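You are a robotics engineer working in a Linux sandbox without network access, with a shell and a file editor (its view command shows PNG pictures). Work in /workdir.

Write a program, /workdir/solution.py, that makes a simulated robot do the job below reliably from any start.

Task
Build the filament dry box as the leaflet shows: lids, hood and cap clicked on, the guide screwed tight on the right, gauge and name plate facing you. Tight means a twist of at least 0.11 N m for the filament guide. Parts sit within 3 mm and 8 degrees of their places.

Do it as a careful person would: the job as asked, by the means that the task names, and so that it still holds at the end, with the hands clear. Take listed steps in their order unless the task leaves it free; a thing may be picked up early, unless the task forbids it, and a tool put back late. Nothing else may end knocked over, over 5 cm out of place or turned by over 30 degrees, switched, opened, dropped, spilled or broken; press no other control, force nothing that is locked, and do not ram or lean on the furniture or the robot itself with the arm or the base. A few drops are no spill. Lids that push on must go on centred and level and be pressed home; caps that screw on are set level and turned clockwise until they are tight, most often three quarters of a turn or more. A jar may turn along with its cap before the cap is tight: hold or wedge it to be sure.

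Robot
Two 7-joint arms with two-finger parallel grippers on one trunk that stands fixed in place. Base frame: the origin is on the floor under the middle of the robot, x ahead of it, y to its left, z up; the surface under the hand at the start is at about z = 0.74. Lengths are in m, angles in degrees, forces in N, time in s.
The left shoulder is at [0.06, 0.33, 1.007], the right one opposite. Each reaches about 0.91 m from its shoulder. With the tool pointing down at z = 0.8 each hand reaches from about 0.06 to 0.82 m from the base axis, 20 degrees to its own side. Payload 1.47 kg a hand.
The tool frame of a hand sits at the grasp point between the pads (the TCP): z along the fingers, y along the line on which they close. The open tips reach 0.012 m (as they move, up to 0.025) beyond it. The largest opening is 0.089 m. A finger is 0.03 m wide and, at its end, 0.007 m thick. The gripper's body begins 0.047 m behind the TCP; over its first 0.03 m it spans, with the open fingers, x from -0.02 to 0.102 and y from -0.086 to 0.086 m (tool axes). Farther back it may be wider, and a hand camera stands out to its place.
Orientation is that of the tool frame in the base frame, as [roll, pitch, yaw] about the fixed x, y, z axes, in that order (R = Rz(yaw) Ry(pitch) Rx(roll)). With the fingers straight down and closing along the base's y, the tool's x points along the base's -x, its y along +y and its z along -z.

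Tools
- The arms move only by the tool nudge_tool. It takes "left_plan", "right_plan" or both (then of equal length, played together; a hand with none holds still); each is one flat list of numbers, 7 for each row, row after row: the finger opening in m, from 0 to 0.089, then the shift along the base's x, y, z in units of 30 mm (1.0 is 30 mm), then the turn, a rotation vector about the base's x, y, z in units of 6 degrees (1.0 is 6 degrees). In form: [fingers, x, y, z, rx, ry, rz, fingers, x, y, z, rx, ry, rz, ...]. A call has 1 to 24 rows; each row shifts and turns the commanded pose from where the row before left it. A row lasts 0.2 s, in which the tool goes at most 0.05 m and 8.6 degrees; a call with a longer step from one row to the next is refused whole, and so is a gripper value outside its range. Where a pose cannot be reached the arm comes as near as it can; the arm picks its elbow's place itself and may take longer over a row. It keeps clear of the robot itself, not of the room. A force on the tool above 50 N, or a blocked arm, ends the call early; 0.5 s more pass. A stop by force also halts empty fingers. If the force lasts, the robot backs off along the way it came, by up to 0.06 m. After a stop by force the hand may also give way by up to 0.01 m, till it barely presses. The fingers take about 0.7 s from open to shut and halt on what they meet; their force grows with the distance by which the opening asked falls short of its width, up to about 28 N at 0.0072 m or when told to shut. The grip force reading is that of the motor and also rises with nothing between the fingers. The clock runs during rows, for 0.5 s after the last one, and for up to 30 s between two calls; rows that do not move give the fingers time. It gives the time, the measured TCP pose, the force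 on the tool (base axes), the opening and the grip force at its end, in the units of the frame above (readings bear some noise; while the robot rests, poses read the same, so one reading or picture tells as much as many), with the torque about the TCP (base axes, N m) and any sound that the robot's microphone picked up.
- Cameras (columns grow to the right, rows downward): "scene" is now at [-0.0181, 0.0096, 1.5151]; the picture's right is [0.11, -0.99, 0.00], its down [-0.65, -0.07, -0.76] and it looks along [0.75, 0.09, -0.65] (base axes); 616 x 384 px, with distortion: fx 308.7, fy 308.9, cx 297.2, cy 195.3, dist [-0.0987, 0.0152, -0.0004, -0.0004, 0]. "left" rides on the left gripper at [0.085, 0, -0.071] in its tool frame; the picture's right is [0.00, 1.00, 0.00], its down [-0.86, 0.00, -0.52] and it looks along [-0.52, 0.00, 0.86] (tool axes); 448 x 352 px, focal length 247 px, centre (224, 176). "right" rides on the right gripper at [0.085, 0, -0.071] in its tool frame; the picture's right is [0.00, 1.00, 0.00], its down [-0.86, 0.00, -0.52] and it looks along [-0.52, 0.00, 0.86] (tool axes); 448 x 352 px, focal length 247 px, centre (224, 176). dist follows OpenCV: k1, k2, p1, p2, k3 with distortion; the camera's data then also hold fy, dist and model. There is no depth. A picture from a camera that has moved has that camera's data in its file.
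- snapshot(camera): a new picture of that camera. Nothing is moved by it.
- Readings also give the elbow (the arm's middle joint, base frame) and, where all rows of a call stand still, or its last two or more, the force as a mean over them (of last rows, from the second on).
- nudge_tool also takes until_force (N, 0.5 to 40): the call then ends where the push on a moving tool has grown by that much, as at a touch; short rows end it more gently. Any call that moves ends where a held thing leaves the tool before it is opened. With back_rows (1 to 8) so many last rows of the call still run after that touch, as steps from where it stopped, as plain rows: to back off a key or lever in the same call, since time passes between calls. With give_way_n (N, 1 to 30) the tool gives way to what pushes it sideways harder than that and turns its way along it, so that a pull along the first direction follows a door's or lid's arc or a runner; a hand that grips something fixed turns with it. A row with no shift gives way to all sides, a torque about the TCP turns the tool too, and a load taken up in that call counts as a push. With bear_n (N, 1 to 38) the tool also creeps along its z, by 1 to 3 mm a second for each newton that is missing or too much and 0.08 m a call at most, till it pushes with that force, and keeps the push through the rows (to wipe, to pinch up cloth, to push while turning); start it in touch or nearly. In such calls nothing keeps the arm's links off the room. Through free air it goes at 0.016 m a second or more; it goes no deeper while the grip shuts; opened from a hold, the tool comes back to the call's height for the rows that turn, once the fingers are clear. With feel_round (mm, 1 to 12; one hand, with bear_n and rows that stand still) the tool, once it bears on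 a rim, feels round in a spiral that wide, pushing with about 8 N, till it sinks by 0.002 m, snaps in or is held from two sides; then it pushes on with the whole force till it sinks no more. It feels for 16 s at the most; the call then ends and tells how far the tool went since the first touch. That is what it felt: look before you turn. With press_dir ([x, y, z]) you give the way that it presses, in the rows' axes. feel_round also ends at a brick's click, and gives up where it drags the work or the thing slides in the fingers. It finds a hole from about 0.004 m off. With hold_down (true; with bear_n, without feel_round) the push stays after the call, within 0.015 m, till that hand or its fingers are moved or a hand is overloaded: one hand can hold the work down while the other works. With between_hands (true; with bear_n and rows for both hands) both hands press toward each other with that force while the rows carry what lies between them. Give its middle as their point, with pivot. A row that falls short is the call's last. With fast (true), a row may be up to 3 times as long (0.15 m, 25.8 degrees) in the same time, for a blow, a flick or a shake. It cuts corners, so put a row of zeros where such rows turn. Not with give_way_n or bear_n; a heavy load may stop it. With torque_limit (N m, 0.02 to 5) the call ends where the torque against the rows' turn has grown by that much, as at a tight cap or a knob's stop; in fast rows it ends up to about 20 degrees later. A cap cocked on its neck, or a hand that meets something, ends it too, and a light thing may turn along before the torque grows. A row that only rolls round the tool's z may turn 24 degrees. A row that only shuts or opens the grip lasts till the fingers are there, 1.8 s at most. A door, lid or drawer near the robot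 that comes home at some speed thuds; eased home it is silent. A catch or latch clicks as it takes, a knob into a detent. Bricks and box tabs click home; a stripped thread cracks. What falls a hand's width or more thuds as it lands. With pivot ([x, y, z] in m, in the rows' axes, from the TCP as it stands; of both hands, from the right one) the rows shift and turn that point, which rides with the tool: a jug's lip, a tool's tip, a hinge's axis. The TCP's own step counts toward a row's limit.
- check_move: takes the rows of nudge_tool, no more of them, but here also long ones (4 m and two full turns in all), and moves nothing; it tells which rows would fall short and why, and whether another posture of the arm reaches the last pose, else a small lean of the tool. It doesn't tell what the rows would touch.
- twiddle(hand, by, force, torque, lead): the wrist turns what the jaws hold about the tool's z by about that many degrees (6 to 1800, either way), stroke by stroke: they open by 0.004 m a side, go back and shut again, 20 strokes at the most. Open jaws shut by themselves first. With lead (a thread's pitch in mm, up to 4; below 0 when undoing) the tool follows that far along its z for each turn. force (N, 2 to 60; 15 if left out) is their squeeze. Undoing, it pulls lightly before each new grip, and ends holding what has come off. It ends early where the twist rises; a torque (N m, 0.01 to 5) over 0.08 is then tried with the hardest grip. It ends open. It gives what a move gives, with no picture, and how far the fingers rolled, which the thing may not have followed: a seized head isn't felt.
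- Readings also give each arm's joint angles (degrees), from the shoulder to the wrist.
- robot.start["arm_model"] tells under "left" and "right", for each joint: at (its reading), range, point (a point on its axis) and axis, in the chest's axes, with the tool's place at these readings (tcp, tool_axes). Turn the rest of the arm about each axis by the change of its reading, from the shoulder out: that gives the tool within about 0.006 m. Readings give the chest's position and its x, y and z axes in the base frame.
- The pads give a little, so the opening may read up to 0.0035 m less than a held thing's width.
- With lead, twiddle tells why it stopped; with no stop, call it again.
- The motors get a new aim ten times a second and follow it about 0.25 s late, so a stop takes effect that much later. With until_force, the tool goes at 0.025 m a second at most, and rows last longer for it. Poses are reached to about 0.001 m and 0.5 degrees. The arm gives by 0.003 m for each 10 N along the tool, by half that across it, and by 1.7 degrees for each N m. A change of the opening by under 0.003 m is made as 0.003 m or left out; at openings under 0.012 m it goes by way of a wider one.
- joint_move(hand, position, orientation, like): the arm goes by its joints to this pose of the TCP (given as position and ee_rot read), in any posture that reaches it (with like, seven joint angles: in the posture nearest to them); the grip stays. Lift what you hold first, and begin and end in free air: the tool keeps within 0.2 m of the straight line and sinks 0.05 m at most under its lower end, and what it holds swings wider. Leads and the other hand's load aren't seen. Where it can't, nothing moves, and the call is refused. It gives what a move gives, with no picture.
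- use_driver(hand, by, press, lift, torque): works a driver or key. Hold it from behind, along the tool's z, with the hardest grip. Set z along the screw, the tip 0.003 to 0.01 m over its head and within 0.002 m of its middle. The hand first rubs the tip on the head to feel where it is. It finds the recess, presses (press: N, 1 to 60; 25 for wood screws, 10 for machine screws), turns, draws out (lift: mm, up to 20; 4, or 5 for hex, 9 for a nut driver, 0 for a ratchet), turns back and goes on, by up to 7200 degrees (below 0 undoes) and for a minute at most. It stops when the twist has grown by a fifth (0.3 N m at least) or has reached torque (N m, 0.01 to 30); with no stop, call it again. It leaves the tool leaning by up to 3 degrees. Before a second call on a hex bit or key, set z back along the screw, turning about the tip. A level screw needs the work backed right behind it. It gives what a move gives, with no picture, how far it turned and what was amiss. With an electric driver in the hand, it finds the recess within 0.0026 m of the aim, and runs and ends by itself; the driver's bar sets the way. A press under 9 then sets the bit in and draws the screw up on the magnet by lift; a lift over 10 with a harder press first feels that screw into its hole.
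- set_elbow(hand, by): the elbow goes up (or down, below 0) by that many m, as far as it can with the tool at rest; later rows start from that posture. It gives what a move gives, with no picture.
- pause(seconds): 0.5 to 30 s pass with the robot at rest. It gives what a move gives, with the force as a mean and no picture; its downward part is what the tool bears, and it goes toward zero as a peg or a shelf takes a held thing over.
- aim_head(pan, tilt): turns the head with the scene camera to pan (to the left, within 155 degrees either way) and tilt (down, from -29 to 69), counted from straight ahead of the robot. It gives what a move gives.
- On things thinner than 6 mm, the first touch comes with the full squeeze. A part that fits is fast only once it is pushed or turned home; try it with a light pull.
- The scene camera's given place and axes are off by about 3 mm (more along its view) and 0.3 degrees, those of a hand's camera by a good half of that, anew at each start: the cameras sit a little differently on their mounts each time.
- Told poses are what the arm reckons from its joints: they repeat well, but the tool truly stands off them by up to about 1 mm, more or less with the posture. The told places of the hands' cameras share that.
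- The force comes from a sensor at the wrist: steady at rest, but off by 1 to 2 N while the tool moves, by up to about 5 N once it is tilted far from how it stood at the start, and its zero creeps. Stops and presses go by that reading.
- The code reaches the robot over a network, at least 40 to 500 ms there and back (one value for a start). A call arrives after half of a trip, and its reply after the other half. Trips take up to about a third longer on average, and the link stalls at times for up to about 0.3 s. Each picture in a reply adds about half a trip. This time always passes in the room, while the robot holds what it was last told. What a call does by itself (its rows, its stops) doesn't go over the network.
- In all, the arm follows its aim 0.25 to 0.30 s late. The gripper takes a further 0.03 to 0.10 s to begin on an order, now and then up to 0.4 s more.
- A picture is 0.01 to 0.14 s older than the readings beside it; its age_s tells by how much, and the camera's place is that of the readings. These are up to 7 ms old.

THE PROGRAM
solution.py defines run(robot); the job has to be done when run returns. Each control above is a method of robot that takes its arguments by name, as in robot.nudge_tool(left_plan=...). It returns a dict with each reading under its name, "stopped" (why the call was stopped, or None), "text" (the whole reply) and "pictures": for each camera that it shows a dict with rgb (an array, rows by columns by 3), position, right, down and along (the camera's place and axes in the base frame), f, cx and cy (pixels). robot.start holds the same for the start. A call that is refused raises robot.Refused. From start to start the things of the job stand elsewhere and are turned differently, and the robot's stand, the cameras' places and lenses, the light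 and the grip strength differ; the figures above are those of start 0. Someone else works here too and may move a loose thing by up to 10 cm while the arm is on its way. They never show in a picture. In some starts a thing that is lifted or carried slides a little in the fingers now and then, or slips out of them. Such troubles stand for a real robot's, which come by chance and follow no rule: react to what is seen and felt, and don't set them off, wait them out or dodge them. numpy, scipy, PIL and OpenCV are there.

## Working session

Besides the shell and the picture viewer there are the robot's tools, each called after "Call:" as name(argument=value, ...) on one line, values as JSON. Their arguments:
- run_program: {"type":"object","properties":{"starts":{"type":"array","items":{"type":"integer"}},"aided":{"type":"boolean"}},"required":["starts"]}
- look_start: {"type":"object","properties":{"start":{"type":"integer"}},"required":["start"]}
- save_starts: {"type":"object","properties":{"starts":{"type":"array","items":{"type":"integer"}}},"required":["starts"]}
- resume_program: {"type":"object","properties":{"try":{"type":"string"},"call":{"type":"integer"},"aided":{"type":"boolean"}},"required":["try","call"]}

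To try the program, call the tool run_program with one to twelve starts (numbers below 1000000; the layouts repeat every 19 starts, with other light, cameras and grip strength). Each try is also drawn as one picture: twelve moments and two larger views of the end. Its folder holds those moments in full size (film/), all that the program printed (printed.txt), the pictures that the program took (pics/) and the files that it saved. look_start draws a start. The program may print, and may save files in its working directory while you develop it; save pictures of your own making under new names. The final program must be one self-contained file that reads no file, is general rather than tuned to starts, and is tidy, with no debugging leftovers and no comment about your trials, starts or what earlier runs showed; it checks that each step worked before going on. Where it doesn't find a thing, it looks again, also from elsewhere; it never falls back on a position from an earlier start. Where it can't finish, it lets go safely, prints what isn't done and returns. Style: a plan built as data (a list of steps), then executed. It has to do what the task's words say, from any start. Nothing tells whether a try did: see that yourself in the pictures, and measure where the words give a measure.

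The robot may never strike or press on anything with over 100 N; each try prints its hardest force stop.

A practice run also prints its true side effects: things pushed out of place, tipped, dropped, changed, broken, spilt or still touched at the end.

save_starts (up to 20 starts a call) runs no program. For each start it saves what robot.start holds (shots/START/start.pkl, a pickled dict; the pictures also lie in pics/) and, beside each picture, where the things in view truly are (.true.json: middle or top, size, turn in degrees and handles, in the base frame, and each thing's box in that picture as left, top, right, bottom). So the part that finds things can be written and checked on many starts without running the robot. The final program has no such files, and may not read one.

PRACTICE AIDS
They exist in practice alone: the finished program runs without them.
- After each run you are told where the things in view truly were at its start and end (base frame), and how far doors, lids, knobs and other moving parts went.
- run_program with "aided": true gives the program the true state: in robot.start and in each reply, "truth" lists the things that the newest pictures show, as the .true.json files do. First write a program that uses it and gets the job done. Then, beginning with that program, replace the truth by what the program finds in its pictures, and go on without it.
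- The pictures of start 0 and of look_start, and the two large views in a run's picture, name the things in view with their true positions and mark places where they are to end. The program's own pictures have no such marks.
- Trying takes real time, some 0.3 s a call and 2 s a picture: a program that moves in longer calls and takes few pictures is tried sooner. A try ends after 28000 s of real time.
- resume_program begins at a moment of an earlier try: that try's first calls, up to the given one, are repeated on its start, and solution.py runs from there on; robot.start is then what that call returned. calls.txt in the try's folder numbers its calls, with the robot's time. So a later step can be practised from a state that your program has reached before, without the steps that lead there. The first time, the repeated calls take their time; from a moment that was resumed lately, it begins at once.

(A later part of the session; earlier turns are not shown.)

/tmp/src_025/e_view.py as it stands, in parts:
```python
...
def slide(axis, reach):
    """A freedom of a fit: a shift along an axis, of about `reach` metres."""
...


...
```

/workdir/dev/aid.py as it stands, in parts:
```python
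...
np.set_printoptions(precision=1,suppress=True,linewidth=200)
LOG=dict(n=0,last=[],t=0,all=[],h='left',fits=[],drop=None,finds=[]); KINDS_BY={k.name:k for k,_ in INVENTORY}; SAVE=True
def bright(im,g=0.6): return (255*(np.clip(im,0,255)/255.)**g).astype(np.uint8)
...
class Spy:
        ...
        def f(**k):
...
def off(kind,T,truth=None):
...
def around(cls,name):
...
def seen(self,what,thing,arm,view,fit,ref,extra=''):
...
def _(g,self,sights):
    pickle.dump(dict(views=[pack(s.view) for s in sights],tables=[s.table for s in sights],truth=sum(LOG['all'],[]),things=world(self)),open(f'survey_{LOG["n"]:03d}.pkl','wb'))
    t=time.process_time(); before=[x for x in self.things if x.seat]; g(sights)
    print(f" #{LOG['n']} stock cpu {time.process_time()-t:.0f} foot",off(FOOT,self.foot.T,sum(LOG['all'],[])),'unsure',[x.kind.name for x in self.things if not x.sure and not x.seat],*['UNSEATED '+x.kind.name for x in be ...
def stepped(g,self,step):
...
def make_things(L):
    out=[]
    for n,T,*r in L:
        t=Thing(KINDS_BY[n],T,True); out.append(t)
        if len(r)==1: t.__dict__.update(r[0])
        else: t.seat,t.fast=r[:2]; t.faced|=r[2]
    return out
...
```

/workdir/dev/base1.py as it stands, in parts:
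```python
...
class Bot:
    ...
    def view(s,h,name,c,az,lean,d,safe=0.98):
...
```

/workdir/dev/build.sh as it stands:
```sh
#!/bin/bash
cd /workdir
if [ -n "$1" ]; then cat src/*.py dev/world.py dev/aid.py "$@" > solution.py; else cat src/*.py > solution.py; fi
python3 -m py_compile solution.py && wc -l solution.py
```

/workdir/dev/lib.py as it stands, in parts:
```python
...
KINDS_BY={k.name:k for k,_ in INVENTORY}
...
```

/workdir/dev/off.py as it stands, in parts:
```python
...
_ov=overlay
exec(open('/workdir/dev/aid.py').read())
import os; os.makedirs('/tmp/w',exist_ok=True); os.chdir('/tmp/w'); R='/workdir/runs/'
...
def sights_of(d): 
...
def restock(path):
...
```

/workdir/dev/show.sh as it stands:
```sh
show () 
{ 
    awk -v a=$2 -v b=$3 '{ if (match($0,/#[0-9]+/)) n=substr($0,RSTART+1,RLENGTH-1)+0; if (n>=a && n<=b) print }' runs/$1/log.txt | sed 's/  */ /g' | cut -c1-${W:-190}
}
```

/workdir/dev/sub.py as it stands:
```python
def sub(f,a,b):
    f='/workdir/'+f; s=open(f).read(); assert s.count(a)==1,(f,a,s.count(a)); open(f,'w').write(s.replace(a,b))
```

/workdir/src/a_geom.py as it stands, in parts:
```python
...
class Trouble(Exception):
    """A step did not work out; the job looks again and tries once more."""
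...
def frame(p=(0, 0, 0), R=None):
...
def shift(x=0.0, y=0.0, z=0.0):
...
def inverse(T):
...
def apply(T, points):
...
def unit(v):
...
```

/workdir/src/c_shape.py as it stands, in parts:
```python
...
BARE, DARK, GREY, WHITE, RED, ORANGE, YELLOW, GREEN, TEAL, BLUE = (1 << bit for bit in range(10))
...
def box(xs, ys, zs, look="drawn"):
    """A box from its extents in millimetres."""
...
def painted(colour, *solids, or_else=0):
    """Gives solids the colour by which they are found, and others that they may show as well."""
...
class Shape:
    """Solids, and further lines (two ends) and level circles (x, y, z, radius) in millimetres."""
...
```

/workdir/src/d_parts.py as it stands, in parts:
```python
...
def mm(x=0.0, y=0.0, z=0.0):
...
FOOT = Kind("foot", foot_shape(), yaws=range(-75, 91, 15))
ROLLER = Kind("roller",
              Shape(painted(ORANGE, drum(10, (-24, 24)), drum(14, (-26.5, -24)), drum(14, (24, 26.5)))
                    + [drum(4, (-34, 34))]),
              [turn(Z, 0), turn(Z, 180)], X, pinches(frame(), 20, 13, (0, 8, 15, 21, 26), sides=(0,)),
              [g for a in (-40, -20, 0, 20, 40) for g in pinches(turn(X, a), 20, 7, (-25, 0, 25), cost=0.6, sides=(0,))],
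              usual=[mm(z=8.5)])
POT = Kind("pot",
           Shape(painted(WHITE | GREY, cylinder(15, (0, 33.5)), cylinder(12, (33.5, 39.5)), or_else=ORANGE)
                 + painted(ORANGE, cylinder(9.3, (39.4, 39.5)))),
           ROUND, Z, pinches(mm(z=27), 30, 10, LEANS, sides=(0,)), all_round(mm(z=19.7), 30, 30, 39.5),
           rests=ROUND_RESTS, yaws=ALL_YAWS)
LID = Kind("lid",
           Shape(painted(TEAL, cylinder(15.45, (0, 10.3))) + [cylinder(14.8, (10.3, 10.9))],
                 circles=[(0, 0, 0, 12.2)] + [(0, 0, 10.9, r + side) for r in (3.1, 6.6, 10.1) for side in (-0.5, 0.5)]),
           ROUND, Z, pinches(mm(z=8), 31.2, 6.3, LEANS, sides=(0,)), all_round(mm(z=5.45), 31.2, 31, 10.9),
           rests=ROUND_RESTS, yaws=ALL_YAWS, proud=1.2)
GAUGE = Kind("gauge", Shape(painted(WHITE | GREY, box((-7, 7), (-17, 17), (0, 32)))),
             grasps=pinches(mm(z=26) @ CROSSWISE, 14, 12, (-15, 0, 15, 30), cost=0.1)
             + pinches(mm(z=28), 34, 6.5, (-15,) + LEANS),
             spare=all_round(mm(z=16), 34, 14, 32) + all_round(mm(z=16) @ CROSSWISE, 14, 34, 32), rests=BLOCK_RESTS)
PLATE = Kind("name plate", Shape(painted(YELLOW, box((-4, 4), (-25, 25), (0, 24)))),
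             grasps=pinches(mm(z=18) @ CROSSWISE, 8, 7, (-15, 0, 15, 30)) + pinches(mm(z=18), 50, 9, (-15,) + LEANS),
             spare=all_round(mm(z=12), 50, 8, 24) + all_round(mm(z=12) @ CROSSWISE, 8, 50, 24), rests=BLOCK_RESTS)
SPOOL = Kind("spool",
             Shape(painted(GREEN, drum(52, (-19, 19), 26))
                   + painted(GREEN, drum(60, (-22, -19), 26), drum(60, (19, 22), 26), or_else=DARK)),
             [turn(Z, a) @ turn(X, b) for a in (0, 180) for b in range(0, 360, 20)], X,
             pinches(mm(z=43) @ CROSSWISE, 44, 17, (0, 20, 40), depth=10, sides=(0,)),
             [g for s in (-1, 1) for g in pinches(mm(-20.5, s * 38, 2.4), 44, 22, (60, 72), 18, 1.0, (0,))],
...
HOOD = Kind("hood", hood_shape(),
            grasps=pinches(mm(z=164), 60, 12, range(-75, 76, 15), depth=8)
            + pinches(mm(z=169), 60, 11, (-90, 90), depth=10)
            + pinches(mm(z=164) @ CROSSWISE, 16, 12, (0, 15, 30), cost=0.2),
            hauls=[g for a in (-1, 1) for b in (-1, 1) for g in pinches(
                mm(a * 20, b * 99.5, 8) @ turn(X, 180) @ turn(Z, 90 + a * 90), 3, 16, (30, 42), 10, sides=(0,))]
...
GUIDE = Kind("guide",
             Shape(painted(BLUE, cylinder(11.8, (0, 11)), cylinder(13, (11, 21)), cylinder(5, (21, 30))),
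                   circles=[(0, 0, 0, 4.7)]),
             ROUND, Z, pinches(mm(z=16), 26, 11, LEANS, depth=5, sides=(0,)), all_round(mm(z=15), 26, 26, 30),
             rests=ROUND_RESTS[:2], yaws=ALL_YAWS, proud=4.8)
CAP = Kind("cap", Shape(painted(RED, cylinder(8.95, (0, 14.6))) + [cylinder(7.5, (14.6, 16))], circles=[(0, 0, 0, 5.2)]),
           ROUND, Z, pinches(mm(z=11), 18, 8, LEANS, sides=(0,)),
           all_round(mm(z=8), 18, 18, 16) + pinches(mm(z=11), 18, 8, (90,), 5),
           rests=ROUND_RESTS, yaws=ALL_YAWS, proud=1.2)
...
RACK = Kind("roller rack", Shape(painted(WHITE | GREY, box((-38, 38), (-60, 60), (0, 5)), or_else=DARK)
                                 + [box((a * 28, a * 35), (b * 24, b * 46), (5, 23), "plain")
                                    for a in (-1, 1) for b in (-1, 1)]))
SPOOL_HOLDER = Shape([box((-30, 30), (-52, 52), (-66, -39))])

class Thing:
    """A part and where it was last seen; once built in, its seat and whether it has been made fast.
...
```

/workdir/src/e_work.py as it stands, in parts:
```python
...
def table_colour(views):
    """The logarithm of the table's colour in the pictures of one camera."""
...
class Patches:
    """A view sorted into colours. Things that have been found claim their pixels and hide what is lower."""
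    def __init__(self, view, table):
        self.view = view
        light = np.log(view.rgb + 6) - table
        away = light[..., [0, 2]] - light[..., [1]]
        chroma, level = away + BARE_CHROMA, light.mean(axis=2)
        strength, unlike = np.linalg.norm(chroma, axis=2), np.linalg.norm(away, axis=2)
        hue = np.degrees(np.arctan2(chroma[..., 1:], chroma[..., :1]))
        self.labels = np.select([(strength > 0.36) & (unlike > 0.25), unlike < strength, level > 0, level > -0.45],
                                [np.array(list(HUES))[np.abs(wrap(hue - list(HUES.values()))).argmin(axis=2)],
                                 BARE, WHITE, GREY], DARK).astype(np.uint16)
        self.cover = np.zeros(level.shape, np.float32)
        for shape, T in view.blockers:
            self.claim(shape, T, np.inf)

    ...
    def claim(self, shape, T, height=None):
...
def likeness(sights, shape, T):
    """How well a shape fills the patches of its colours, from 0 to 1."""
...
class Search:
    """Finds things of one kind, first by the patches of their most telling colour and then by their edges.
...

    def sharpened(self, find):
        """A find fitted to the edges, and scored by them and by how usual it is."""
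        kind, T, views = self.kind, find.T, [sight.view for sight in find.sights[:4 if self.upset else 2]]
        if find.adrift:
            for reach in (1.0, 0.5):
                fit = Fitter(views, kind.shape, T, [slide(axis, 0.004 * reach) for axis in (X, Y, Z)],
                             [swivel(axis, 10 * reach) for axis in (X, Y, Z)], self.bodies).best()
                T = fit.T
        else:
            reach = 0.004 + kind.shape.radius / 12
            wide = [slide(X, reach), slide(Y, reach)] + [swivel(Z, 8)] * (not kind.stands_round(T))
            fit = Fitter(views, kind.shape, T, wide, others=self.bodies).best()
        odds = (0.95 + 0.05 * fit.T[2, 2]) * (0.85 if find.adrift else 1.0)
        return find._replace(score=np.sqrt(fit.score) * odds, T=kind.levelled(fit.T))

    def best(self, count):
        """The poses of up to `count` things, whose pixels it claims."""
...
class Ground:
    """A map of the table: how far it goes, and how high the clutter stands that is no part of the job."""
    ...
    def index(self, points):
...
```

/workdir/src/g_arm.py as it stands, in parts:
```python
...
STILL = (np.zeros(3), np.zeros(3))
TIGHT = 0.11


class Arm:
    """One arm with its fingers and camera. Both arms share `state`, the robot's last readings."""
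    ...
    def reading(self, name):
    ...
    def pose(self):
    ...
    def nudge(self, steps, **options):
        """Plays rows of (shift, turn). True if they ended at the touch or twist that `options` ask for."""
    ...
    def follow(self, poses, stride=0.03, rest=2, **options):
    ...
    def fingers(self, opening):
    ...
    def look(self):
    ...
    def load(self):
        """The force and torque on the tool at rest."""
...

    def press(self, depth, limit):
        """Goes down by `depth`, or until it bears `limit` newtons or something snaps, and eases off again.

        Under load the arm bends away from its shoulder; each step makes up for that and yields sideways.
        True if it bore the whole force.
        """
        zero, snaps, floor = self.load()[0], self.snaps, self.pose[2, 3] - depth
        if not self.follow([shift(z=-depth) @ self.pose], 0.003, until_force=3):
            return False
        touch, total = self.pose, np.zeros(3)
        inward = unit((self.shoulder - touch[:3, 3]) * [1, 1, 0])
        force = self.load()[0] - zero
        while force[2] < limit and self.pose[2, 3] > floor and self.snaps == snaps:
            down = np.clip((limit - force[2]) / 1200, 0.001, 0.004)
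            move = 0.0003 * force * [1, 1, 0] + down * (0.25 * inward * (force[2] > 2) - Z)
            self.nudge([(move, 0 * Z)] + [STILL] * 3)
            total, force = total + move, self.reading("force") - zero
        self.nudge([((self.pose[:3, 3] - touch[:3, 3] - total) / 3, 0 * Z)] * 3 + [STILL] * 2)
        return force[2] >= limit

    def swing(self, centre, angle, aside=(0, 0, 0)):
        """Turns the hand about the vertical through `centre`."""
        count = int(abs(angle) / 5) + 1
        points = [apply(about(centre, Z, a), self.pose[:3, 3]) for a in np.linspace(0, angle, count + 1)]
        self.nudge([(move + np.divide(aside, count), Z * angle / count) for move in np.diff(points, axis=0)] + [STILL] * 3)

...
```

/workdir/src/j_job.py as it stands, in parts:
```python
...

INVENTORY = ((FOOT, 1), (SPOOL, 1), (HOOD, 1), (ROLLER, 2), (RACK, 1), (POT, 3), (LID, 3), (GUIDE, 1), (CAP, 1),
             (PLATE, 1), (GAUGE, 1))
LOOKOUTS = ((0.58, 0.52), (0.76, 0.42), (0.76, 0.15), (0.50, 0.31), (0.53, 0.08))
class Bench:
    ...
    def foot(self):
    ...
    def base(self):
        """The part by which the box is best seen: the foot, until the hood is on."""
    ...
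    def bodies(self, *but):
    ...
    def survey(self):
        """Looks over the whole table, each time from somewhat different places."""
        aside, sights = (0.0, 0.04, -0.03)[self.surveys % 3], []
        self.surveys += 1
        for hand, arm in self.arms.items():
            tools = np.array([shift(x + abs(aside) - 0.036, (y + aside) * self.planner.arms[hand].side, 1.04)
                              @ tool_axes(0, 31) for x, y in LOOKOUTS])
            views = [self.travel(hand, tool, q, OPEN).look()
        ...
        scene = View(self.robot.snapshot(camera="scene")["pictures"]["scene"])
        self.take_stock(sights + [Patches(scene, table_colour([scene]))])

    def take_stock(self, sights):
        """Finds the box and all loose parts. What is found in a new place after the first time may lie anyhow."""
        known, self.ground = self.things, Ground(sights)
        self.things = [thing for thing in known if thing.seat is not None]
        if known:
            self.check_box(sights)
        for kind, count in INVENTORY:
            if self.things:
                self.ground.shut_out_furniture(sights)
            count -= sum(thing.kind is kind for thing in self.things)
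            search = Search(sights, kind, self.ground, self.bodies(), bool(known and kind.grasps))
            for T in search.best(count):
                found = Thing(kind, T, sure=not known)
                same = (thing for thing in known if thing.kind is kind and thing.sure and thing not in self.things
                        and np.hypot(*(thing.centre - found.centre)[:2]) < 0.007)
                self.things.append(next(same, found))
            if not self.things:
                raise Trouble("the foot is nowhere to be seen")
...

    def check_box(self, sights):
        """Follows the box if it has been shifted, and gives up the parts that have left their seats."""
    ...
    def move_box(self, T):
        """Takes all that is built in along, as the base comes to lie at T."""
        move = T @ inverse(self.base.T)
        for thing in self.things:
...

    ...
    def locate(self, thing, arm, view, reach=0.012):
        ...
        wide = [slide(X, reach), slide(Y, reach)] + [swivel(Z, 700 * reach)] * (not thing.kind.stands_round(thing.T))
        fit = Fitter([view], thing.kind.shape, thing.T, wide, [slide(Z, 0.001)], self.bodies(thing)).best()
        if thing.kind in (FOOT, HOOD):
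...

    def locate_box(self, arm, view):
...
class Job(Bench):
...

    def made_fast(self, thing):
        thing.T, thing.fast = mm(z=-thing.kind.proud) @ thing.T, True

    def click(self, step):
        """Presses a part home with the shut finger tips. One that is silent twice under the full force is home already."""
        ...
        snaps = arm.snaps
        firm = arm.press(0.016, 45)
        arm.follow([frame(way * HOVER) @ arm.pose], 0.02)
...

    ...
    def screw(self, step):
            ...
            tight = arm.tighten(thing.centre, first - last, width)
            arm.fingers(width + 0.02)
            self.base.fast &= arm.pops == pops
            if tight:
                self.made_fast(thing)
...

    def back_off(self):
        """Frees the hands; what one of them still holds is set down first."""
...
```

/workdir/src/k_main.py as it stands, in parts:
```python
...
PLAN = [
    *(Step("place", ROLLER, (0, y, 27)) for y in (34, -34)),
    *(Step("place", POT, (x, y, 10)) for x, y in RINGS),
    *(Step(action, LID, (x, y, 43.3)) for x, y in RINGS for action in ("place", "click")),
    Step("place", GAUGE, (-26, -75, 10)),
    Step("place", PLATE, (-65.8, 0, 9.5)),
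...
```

```bash
cd /workdir; python3 - <<'E'
exec(open('/workdir/dev/sub.py').read())
sub('src/j_job.py','move = T @ inverse(self.base.T)','move = T @ np.linalg.inv(self.base.T)')
sub('src/j_job.py','wide, [slide(Z, 0.001)], self.bodies(thing)).best()','wide, others=self.bodies(thing)).best()')
sub('src/j_job.py','''    def made_fast(self, thing):
        thing.T, thing.fast = mm(z=-thing.kind.proud) @ thing.T, True
''','''    def sink(self, thing, depth):
        """Takes a part to have gone deeper into its seat, as far as that goes."""
        thing.T = shift(z=-min(depth, thing.T[2, 3] - apply(self.foot.T, np.divide(thing.seat, 1000))[2])) @ thing.T

    def made_fast(self, thing):
        self.sink(thing, np.inf)
        thing.fast = True
''')
sub('src/j_job.py','''            arm.fingers(width + 0.02)
''','''            arm.fingers(width + 0.02)
            self.sink(thing, PITCH * (first - last) / 360)
''')
sub('src/g_arm.py','''TIGHT = 0.11
''','''TIGHT = 0.11
PITCH = 0.0015
''')
sub('dev/aid.py','''        t=Thing(KINDS_BY[n],T,True); out.append(t)''','''        T=frame(T[:3,3],Rotation.from_matrix(T[:3,:3]).as_matrix()); t=Thing(KINDS_BY[n],T,True); out.append(t)''')
E
cat > /tmp/g5.py <<'E'
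exec(open('/workdir/dev/off.py').read())
@around(Search,'sharpened')
def _(g,self,f):
    r=g(f)
    if self.kind.name in sys.argv[2].split(','): print('   cand',apply(r.T,self.kind.shape.middle)*1000,'up',r.T[2,:3],f'rough {f.score:.2f} edge {r.score:.2f} like {likeness(r.sights,self.kind.shape,r.T):.2f}')
    return r
job=restock(sys.argv[1])
g=job.ground; im=np.dstack([g.table*100,g.open*200,(g.top>0)*255]).astype(np.uint8)
for t in job.things: c=g.index(t.centre); im[c[0],c[1]]=255
cv2.imwrite('/tmp/w/map.png',cv2.resize(im[::-1,::-1],None,fx=3,fy=3,interpolation=0))
d=pickle.load(open(R+sys.argv[1],'rb')); S=sights_of(d)
pal={0:(0,0,0),BARE:(90,130,90),DARK:(40,40,40),GREY:(140,140,140),WHITE:(255,255,255),RED:(0,0,255),ORANGE:(0,140,255),YELLOW:(0,255,255),GREEN:(0,200,0),TEAL:(200,200,0),BLUE:(255,60,0)}
for i,s in enumerate(S):
    im=np.zeros(s.labels.shape+(3,),np.uint8)
    for k,c in pal.items(): im[s.labels==k]=c
    cv2.imwrite(f'/tmp/w/v{i:02d}.png',np.vstack([bright(s.view.rgb[...,::-1],0.8),im]))
E
ls runs/027_start86/survey* runs/027_start80/survey*; python3 /tmp/g5.py 027_start86/survey_030.pkl hood 2>&1 | grep -i 'cand\|hood\|stock' | cut -c1-150; python3 dev/sheet.py /tmp/w/v0[5-9].png /tmp/w/v10.png /tmp/w/map.png -o /tmp/s.png -c 4 -s 0.7
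```

```text
runs/027_start80/survey_029.pkl
runs/027_start80/survey_404.pkl
runs/027_start80/survey_455.pkl
runs/027_start80/survey_506.pkl
runs/027_start80/survey_532.pkl
runs/027_start80/survey_559.pkl
runs/027_start80/survey_587.pkl
runs/027_start86/survey_030.pkl
runs/027_start86/survey_179.pkl
runs/027_start86/survey_286.pkl
runs/027_start86/survey_390.pkl
runs/027_start86/survey_493.pkl
runs/027_start86/survey_550.pkl
runs/027_start86/survey_578.pkl
runs/027_start86/survey_604.pkl
runs/027_start86/survey_632.pkl
runs/027_start86/survey_660.pkl
runs/027_start86/survey_686.pkl
   cand [437.7  16.8 826. ] up [0. 0. 1.] rough 0.26 edge 0.46 like 0.23
   cand [435.8   5.1 826. ] up [0. 0. 1.] rough 0.25 edge 0.46 like 0.23
   cand [416.6 -74.3 826. ] up [0. 0. 1.] rough 0.25 edge 0.51 like 0.15
   cand [819.  627.1 826. ] up [0. 0. 1.] rough 0.25 edge 0.44 like 0.21
   cand [636.9  31.9 788.4] up [1. 0. 0.] rough 0.22 edge 0.34 like 0.15
   cand [456.8 -55.1 826. ] up [0. 0. 1.] rough 0.22 edge 0.54 like 0.16
 #30 stock cpu 24 foot err [-0.5 -0.2 -0.2] tilt 0/0 yaw 0.0 unsure [] MISSING hood
```

View /tmp/s.png

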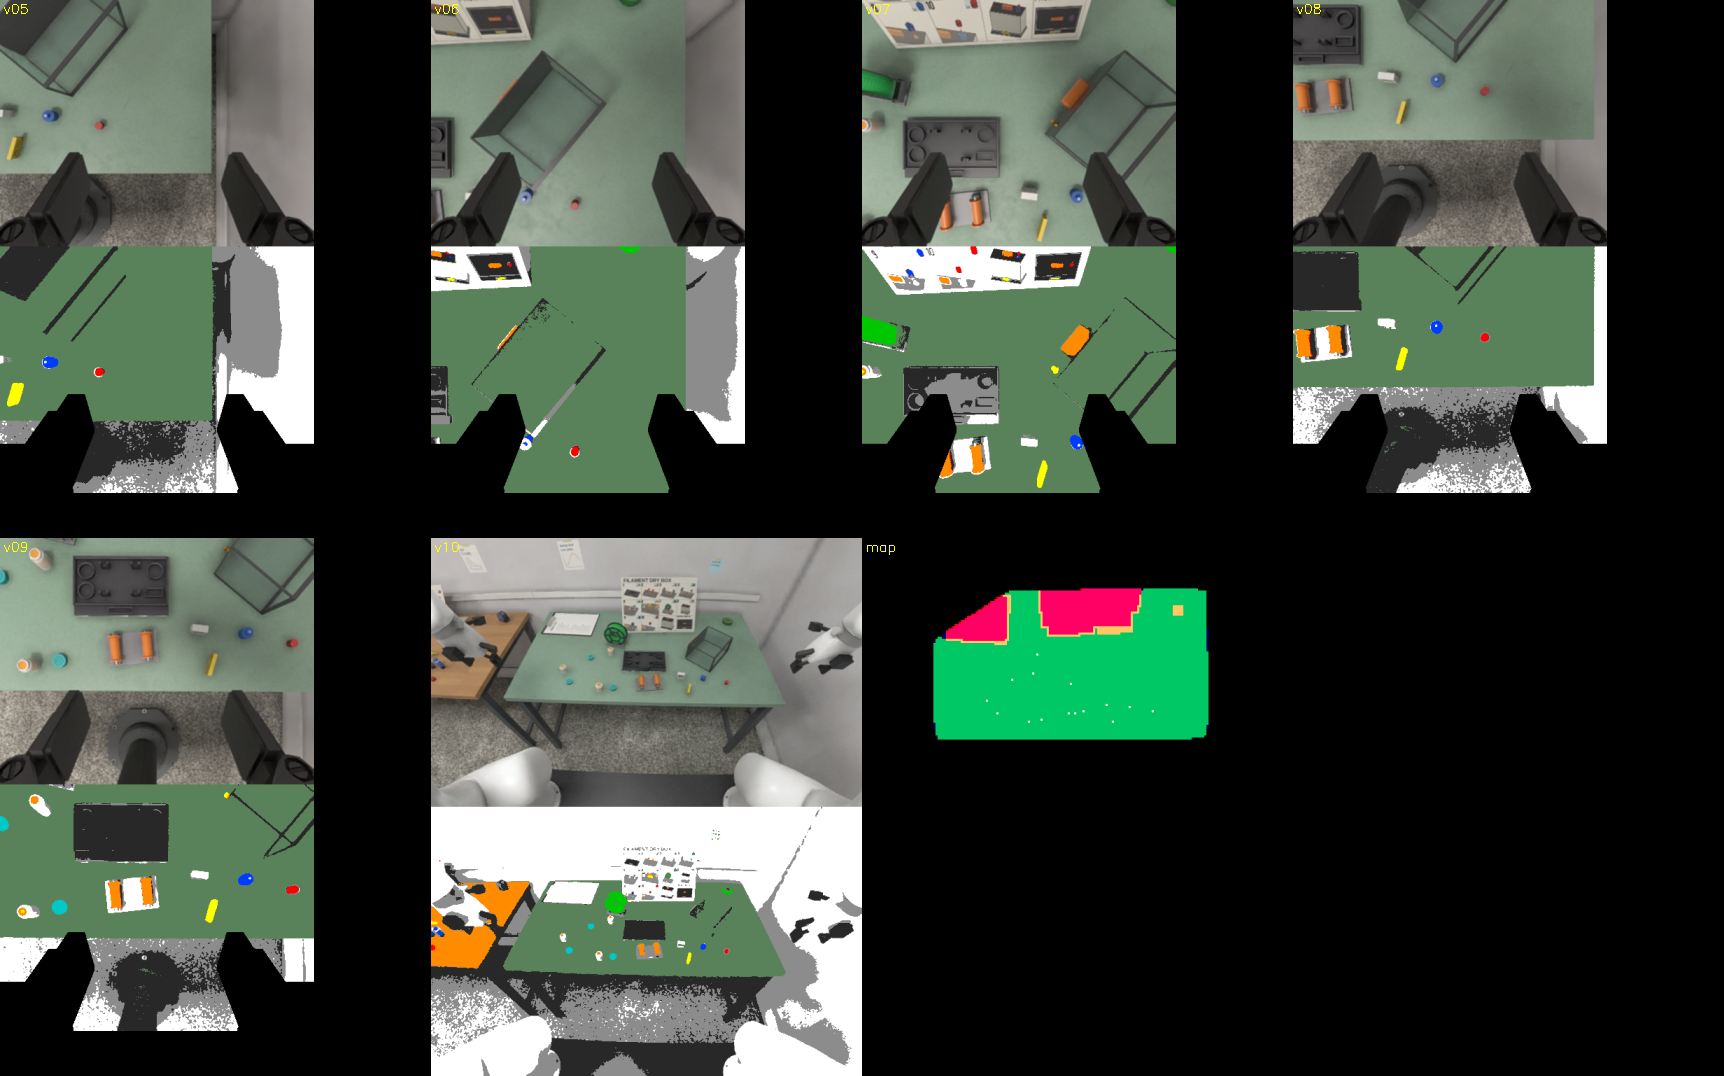

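```bash
cd /workdir; python3 - <<'E'
exec(open('/workdir/dev/sub.py').read())
sub('src/e_work.py','''        self.labels = np.select([(strength > 0.36) & (unlike > 0.25), unlike < strength, level > 0, level > -0.45],''','''        vivid, bare = (strength > 0.36) & (unlike > 0.25), (unlike < strength) & (level > -0.7)
        self.labels = np.select([vivid, bare, level > 0, level > -0.45],''')
E
python3 /tmp/g5.py 027_start86/survey_030.pkl hood 2>&1 | grep -i 'cand\|hood\|stock' | cut -c1-150 > /tmp/o1 & python3 /tmp/g5.py 027_start80/survey_559.pkl 'roller rack,guide,cap' 2>&1 | grep -i 'cand\|found\|stock' | cut -c1-150; wait; cat /tmp/o1;  python3 dev/sheet.py /tmp/w/v0[3-9].png /tmp/w/map.png -o /tmp/s.png -c 4 -s 0.7
```

```text
   cand [580.1  30.2 751.5] up [0. 0. 1.] rough 0.86 edge 0.69 like 0.86
   cand [846.7 262.6 751.5] up [0. 0. 1.] rough 0.67 edge 0.52 like 0.62
   cand [858.8 273.5 751.5] up [0. 0. 1.] rough 0.67 edge 0.57 like 0.65
   cand [858.8 273.5 751.5] up [0. 0. 1.] rough 0.65 edge 0.57 like 0.64
   cand [778.9  53.6 751.5] up [0. 0. 1.] rough 0.55 edge 0.00 like 0.55
   cand [778.9  53.6 751.5] up [0. 0. 1.] rough 0.55 edge 0.00 like 0.55
 #559 found roller rack m0 [580.1  30.2 751.5] err [-0.9  1.2  0.5] tilt 0/0 yaw -0.1
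   cand [ 587.3 -340.1  755. ] up [0. 0. 1.] rough 0.70 edge 0.76 like 0.70
   cand [ 587.5 -337.4  753. ] up [-1.  0.  0.] rough 0.64 edge 0.53 like 0.64
   cand [ 586.5 -342.5  753. ] up [-1.  0.  0.] rough 0.64 edge 0.54 like 0.62
   cand [ 587.2 -340.2  754.6] up [-0.  0.  1.] rough 0.71 edge 0.65 like 0.71
   cand [ 587.2 -340.2  754.7] up [-0. -0.  1.] rough 0.71 edge 0.65 like 0.70
   cand [ 587.2 -340.2  754.8] up [ 0. -0.  1.] rough 0.71 edge 0.65 like 0.71
   cand [ 587.1 -340.1  748.9] up [-0.2  0.  -1. ] rough 0.70 edge 0.54 like 0.68
 #559 found guide m0 [ 587.3 -340.1  755. ] err [ 0.3 -0.1  0. ] tilt 0/0
   cand [ 599.6 -205.7  748. ] up [0. 0. 1.] rough 0.72 edge 0.84 like 0.73
   cand [ 599.5 -205.5  748. ] up [-0.  0. -1.] rough 0.72 edge 0.66 like 0.72
   cand [ 600.1 -205.5  749. ] up [-1.  0.  0.] rough 0.72 edge 0.71 like 0.72
   cand [ 599.9 -205.7  749. ] up [-1.  0.  0.] rough 0.72 edge 0.71 like 0.71
   cand [ 600.  -205.5  746.4] up [-1.  0. -0.] rough 0.75 edge 0.64 like 0.72
   cand [ 599.8 -206.   746.9] up [-1.  0. -0.] rough 0.75 edge 0.63 like 0.73
   cand [ 599.5 -205.9  747.5] up [-0.1  0.   1. ] rough 0.75 edge 0.72 like 0.74
   cand [ 599.6 -206.1  746.3] up [-0.1 -0.  -1. ] rough 0.74 edge 0.57 like 0.74
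 #559 found cap m0 [ 599.6 -205.7  748. ] err [-0.4  0.3  0. ] tilt 0/0
 #559 stock cpu 14 foot err [0.4 3.  2.7] tilt 0/0 yaw 0.6 unsure []
   cand [ 770.4 -324.5  788.4] up [-1.  0.  0.] rough 0.27 edge 0.77 like 0.39
   cand [ 770.4 -324.5  788.4] up [1. 0. 0.] rough 0.26 edge 0.78 like 0.55
   cand [437.7  16.8 826. ] up [0. 0. 1.] rough 0.26 edge 0.46 like 0.23
   cand [435.8   5.1 826. ] up [0. 0. 1.] rough 0.25 edge 0.46 like 0.23
   cand [416.6 -74.3 826. ] up [0. 0. 1.] rough 0.25 edge 0.51 like 0.15
   cand [819.  627.1 826. ] up [0. 0. 1.] rough 0.25 edge 0.44 like 0.21
 #30 found hood m0 [ 770.4 -324.5  788.4] err [-0.6  0.5 -0.6] tilt 90/90 yaw 0.5
 #30 stock cpu 24 foot err [-0.5 -0.2 -0.2] tilt 0/0 yaw 0.0 unsure []
```

View /tmp/s.png

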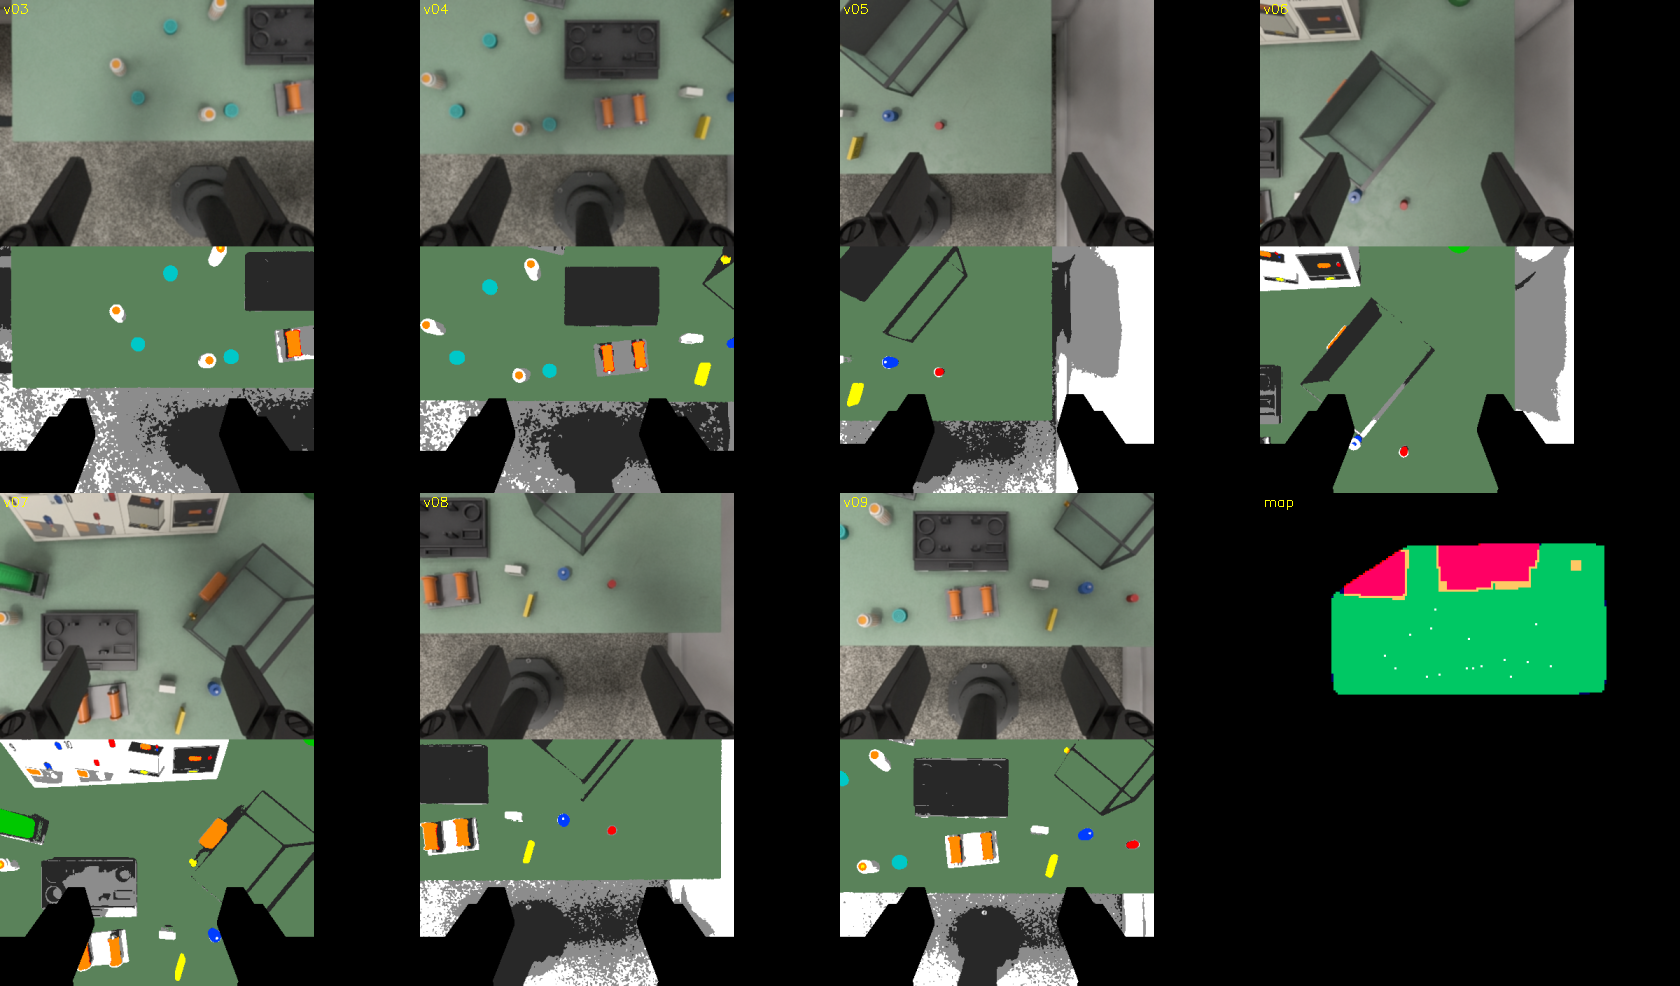

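```bash
cd /workdir; python3 - <<'E'
exec(open('/workdir/dev/sub.py').read())
s=open('src/g_arm.py').read()
a=s.index('    def press('); b=s.index('    def swing(')
s=s[:a]+'''    def press(self, depth, limit):
        """Goes down by `depth`, or until something snaps or it bears `limit` newtons. True if it bore that.

        Under load the arm bends away from its shoulder; each step makes up for that and yields sideways.
        The last of the force comes in one stroke, as the arm does not keep up so hard a push.
        """
        zero, snaps, floor = self.load()[0], self.snaps, self.pose[2, 3] - depth
        if not self.follow([shift(z=-depth) @ self.pose], 0.003, until_force=3):
            return False
        touch, total = self.pose, np.zeros(3)
        way = 0.25 * unit((self.shoulder - touch[:3, 3]) * [1, 1, 0]) - Z
        force = self.load()[0] - zero
        while self.pose[2, 3] > floor and self.snaps == snaps:
            if force[2] < STEADY_PUSH:
                moves = [0.0003 * force * [1, 1, 0] + 0.0013 * (way if force[2] > 2 else -Z)]
                self.nudge([(moves[0], 0 * Z)] + [STILL] * 3)
            else:
                moves = [0.0013 * way] * 8
                if self.nudge([(move, 0 * Z) for move in moves], until_force=limit - force[2]):
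                    return True
            total, force = total + sum(moves), self.reading("force") - zero
        self.nudge([((self.pose[:3, 3] - touch[:3, 3] - total) / 3, 0 * Z)] * 3 + [STILL] * 2)
        return False

'''+s[b:]
s=s.replace('TIGHT = 0.11\n','STEADY_PUSH = 20.0\nTIGHT = 0.11\n')
open('src/g_arm.py','w').write(s)
sub('src/j_job.py','arm.press(0.016, 45)','arm.press(0.016, 42)')
sub('src/j_job.py','''INVENTORY = ((FOOT, 1), (SPOOL, 1), (HOOD, 1), (ROLLER, 2), (RACK, 1), (POT, 3), (LID, 3), (GUIDE, 1), (CAP, 1),
             (PLATE, 1), (GAUGE, 1))''','''INVENTORY = {FOOT: 1, SPOOL: 1, ROLLER: 2, RACK: 1, POT: 3, HOOD: 1, LID: 3, GUIDE: 1, CAP: 1, PLATE: 1, GAUGE: 1}''')
sub('src/j_job.py','''        self.take_stock(sights + [Patches(scene, table_colour([scene]))])
''','''        self.take_stock(sights + [Patches(scene, table_colour([scene]))])
        if len(self.things) < sum(INVENTORY.values()) and self.surveys < 3:
            raise Trouble("not all parts are to be seen")
''')
sub('src/j_job.py','''        """Finds the box and all loose parts. What is found in a new place after the first time may lie anyhow."""
        known, self.ground = self.things, Ground(sights)
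        self.things = [thing for thing in known if thing.seat is not None]
        if known:
            self.check_box(sights)
        for kind, count in INVENTORY:
''','''        """Finds the box and all loose parts.

        What turns up in a new place may lie anyhow; what is out of sight is taken to be where it was last seen.
        """
        known, self.ground = self.things, Ground(sights)
        self.things = [thing for thing in known if thing.seat is not None]
        if known:
            self.check_box(sights)
        for sight, holder in itertools.product(sights, self.holders):
            sight.claim(*holder)
        for kind, count in INVENTORY.items():
''')
sub('src/j_job.py','''            count -= sum(thing.kind is kind for thing in self.things)
            search = Search(sights, kind, self.ground, self.bodies(), bool(known and kind.grasps))
            for T in search.best(count):
                found = Thing(kind, T, sure=not known)
                same = (thing for thing in known if thing.kind is kind and thing.sure and thing not in self.things
                        and np.hypot(*(thing.centre - found.centre)[:2]) < 0.007)
                self.things.append(next(same, found))
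''','''            count -= sum(thing.kind is kind for thing in self.things)
            earlier = [thing for thing in known if thing.kind is kind and thing.sure and thing not in self.things]
            search = Search(sights, kind, self.ground, self.bodies(), bool(known and kind.grasps))
            found = [Thing(kind, T, sure=not known) for T in search.best(count)]
            found = [next((old for old in earlier if np.hypot(*(old.centre - new.centre)[:2]) < 0.007), new) for new in found]
            self.things += (found + [thing for thing in earlier if thing not in found])[:count]
''')
sub('src/d_parts.py','SPOOL_HOLDER = Shape([box((-30, 30), (-52, 52), (-66, -39))])','SPOOL_HOLDER = Shape(painted(WHITE | GREY, box((-30, 30), (-52, 52), (-66, -39))))')
s=open('dev/aid.py').read().replace('for k,_ in INVENTORY','for k in INVENTORY').replace('for k,c in INVENTORY','for k,c in INVENTORY.items()'); open('dev/aid.py','w').write(s)
E
cat > dev/m_press.py <<'E'
def main(job):
    step=[s for s in PLAN if s.kind is HOOD and s.action=='click'][0]
    for i in range(2):
        try: job.click(step)
        except Trouble as t: print(t)
E
cat dev/res.sh; dev/res.sh dev/m_press.py runs/027_start78/state_350.pkl
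```

```text
#!/bin/bash
# res.sh main state.pkl
cd /workdir; dev/build.sh $1; echo "STATE='$(base64 -w0 $2)'" >> solution.py
2088 solution.py
```

Call:
resume_program(try="027_start78", call=350, aided=true)

```text
start 78: the program ran to its end; ended at 672 s after 55 calls; force stops 0; side effects: drybox hood is still touched; picture: runs/028_start78/film.png
truly, at the start (base frame, m): spool roller middle [0.568, 0.117, 0.763], turned -111.0 degrees; spool roller middle [0.542, 0.052, 0.763], turned -111.0 degrees; silica gel pot middle [0.659, -0.101, 0.76], turned 151.0 degrees; silica gel pot middle [0.623, 0.506, 0.76], turned 158.0 degrees; silica gel pot middle [0.714, 0.365, 0.76], turned -105.0 degrees; humidity gauge middle [0.59, -0.031, 0.756], turned 99.0 degrees; name plate middle [0.477, -0.073, 0.752], turned 125.0 degrees; sample spool middle [0.843, 0.17, 0.806], turned -55.0 degrees; gel pot lid middle [0.685, 0.23, 0.745], turned 136.0 degrees; gel pot lid middle [0.617, 0.289, 0.745], turned -41.0 degrees; gel pot lid middle [0.539, 0.265, 0.745], turned 110.0 degrees; clear hood middle [0.677, -0.268, 0.789], turned -64.0 degrees; filament guide middle [0.514, -0.26, 0.755], turned 11.0 degrees; dust cap middle [0.516, -0.33, 0.748], turned 35.0 degrees; roller holder middle [0.555, 0.085, 0.751], turned -111.0 degrees; dry box foot middle [0.7, 0.05, 0.756], turned -90.0 degrees
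truly, at the end (base frame, m): spool roller middle [0.71, 0.084, 0.767], turned -90.0 degrees; spool roller middle [0.71, 0.015, 0.767], turned -90.0 degrees; silica gel pot middle [0.732, -0.028, 0.77], turned 147.0 degrees; silica gel pot middle [0.688, 0.127, 0.77], turned 129.0 degrees; humidity gauge middle [0.684, -0.025, 0.766], turned -90.0 degrees; name plate middle [0.644, 0.05, 0.762], turned -90.0 degrees; sample spool middle [0.711, 0.05, 0.827], turned -90.0 degrees; gel pot lid middle [0.732, 0.127, 0.79], turned 136.0 degrees; gel pot lid middle [0.732, -0.028, 0.79], turned -73.0 degrees; gel pot lid middle [0.688, 0.127, 0.79], turned 110.0 degrees; clear hood middle [0.71, 0.05, 0.836], turned -90.0 degrees; filament guide middle [0.514, -0.26, 0.755], turned 11.0 degrees; dust cap middle [0.516, -0.33, 0.748], turned 35.0 degrees; dry box foot middle [0.7, 0.05, 0.756], turned -90.0 degrees; roller holder middle [0.555, 0.085, 0.751], turned -111.0 degrees; spool holder middle [0.843, 0.17, 0.753], turned -55.0 degrees
```

```bash
cd /workdir; . dev/show.sh; W=230 show 028_start78 362 410 | grep -v 'pause\|locate' | sed 's/ q \[.*//'
```

```text
 #362 nudge l t609 p [715.7 49. 951. ] F [-0.1, 0.1, 5.8] M [0.02, -0.05, 0.03] g 0.0 22.1
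 #363 nudge l t610 p [715.5 48.9 951. ] F [-0.1, 0.2, 6.5] M [0.02, -0.01, 0.02] g 0.0 22.3
 #364 nudge l t611 p [715.5 48.8 951. ] F [-0.4, 0.3, 7.5] M [0.03, -0.01, 0.02] g 0.0 22.2
 #365 nudge l t613 p [715.5 48.8 951. ] F [-0.7, 0.0, 9.2] M [0.0, 0.02, 0.02] g 0.0 22.0
 #366 nudge l t614 p [715.6 48.8 951. ] F [-1.0, 0.1, 10.1] M [0.01, 0.01, 0.01] g 0.0 21.6
 #367 nudge l t616 p [715.4 48.9 951. ] F [-0.1, -0.2, 11.2] M [0.04, -0.01, 0.02] g 0.0 21.6
 #368 nudge l t617 p [715.2 48.5 951.1] F [-0.4, 0.1, 13.0] M [0.02, 0.0, 0.02] g 0.0 22.2
 #369 nudge l t618 p [715.1 48.4 951.1] F [-0.5, 0.1, 14.2] M [0.03, 0.04, 0.02] g 0.0 21.8
 #370 nudge l t620 p [715.2 48.4 951.1] F [-0.8, 0.2, 15.2] M [0.06, 0.05, 0.03] g 0.0 22.2
 #371 nudge l t621 p [715. 48.4 951. ] F [-0.1, 0.3, 17.1] M [0.06, 0.04, 0.02] g 0.0 21.3
 #372 nudge l t623 p [714.7 48.6 951. ] F [0.1, -0.3, 18.0] M [0.02, 0.05, 0.02] g 0.0 21.8
 #373 nudge l t624 p [714.7 48.5 951. ] F [-0.3, 0.5, 19.1] M [0.05, 0.07, 0.01] g 0.0 22.2
 #374 nudge l t626 p [714.8 48.6 951. ] F [-0.4, -0.1, 19.9] M [0.04, 0.08, 0.02] g 0.0 22.3
 #375 nudge l t627 p [714.9 48.5 951. ] F [-0.9, 0.2, 21.7] M [0.04, 0.12, 0.01] g 0.0 21.8
 #376 nudge l t629 p [714.5 49.3 950.2] F [1.4, 0.0, 29.3] M [0.05, 0.09, 0.01] g 0.0 22.4 HEARD snap
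 #377 nudge l t631 p [714.1 49.1 950.1] F [-0.3, 0.3, 1.5] M [0.04, -0.04, 0.03] g 0.0 22.7
 #378 nudge l t633 p [ 692.5 54.1 1011.5] F [-0.5, -0.4, 0.8] M [0.06, -0.02, 0.03] g 0.0 22.9
== click hood 379 633.8 cpu 1
 #380 nudge l t635 p [ 694.4 54. 1015.1] F [-0.5, -0.3, 0.9] M [0.05, -0.01, 0.02] g 0.0448 0.0
 #382 nudge l t637 p [ 694.3 54.2 1015.1] F [-0.6, 0.0, 0.8] M [0.0, -0.05, 0.02] g 0.0 22.9
 #383 nudge l t640 p [714.4 49.8 957.1] F [-0.5, 0.2, 0.8] M [-0.02, -0.04, 0.01] g 0.0 22.4
 #384 nudge l t641 p [715.3 48.2 954.1] F [-0.2, 0.2, 0.7] M [-0.02, 0.02, 0.0] g 0.0 22.3
 #386 nudge l t644 p [715.1 48.3 950.1] F [-0.8, 0.1, 1.7] M [0.02, -0.03, 0.02] g 0.0 22.4 STOP
 #388 nudge l t646 p [715.2 48.2 950.1] F [0.1, -0.5, 3.0] M [0.04, -0.03, 0.04] g 0.0 22.8
 #389 nudge l t647 p [715.2 48.2 950.1] F [-1.0, 0.1, 5.5] M [0.05, 0.0, 0.04] g 0.0 21.5
 #390 nudge l t649 p [715.1 48.2 950.1] F [0.9, -0.3, 6.0] M [0.05, -0.01, 0.03] g 0.0 21.7
 #391 nudge l t650 p [715.1 48.2 950.1] F [0.5, -0.1, 6.9] M [0.05, 0.0, 0.03] g 0.0 21.5
 #392 nudge l t652 p [715.1 48.2 950.1] F [0.0, 0.0, 7.9] M [0.07, 0.01, 0.03] g 0.0 21.6
 #393 nudge l t653 p [715.1 48.2 950.1] F [-1.1, 0.6, 9.9] M [0.08, 0.06, 0.04] g 0.0 22.2
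 #394 nudge l t654 p [715.1 48.2 950.1] F [-1.5, 0.8, 11.1] M [0.1, 0.11, 0.02] g 0.0 22.3
 #395 nudge l t656 p [714.9 48.3 950.1] F [0.4, -0.5, 11.3] M [0.05, -0.01, 0.06] g 0.0 22.6
 #396 nudge l t657 p [714.9 48.3 950.1] F [-0.3, -0.2, 13.5] M [0.07, 0.02, 0.05] g 0.0 22.2
 #397 nudge l t659 p [714.9 48.3 950.1] F [-0.8, -0.1, 14.5] M [0.09, 0.04, 0.06] g 0.0 22.0
 #398 nudge l t660 p [714.8 48.3 950.1] F [1.4, -0.4, 15.1] M [0.03, -0.03, 0.03] g 0.0 21.5
 #399 nudge l t662 p [714.8 48.3 950.1] F [-1.7, 0.5, 17.6] M [0.11, 0.11, 0.05] g 0.0 22.2
 #400 nudge l t663 p [714.7 48.3 950.1] F [-0.2, 0.1, 18.3] M [0.1, 0.02, 0.05] g 0.0 22.0
 #401 nudge l t664 p [714.7 48.3 950.1] F [-0.3, 0.3, 19.4] M [0.09, 0.07, 0.05] g 0.0 21.8
 #402 nudge l t666 p [714.6 48.4 950.1] F [1.1, -0.4, 20.5] M [0.05, 0.03, 0.04] g 0.0 22.0
 #403 nudge l t667 p [714.7 48.4 950.1] F [-1.3, 0.0, 21.9] M [0.07, 0.08, 0.07] g 0.0 22.2
 #404 nudge l t670 p [714.6 48.5 950.2] F [-1.9, 1.6, 31.5] M [0.07, 0.16, 0.03] g 0.0 21.8
 #405 nudge l t672 p [714.2 48.6 950.5] F [-1.7, 0.3, 3.2] M [0.01, 0.06, 0.02] g 0.0 22.7 !!stopped in row 8 (left hand): the arm was blocked; the commanded pose is now the measured one
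the left arm was stopped in row 8 (left hand): the arm was blocked; the commanded pose is now the measured one
```

```bash
cd /workdir; python3 - <<'E'
exec(open('/workdir/dev/sub.py').read())
sub('src/g_arm.py','0.0013 * (way if force[2] > 2 else -Z)]','0.004 * (way if force[2] > 2 else -Z)]')
sub('src/g_arm.py','moves = [0.0013 * way] * 8','moves = [0.004 * way] * 10')
E
cat > dev/m_press.py <<'E'
def main(job):
    step=[s for s in PLAN if s.kind is HOOD and s.action=='click'][0]
    for i in range(2):
        try: job.click(step)
        except Trouble as t: print(t); job.back_off()
    def press(self,depth,limit):
        self.follow([shift(z=-depth) @ self.pose], 0.003, until_force=3)
        way = 0.25 * unit((self.shoulder - self.pose[:3, 3]) * [1, 1, 0]) - Z
        self.nudge([STILL]*12,bear_n=38,press_dir=unit(way).tolist()); self.load()
        return True
    Arm.press=press
    job.click(step); a=job.arms[LOG['h']]; job.locate_box(a,a.look())
E
dev/res.sh dev/m_press.py runs/027_start78/state_350.pkl
```

```text
2095 solution.py
```

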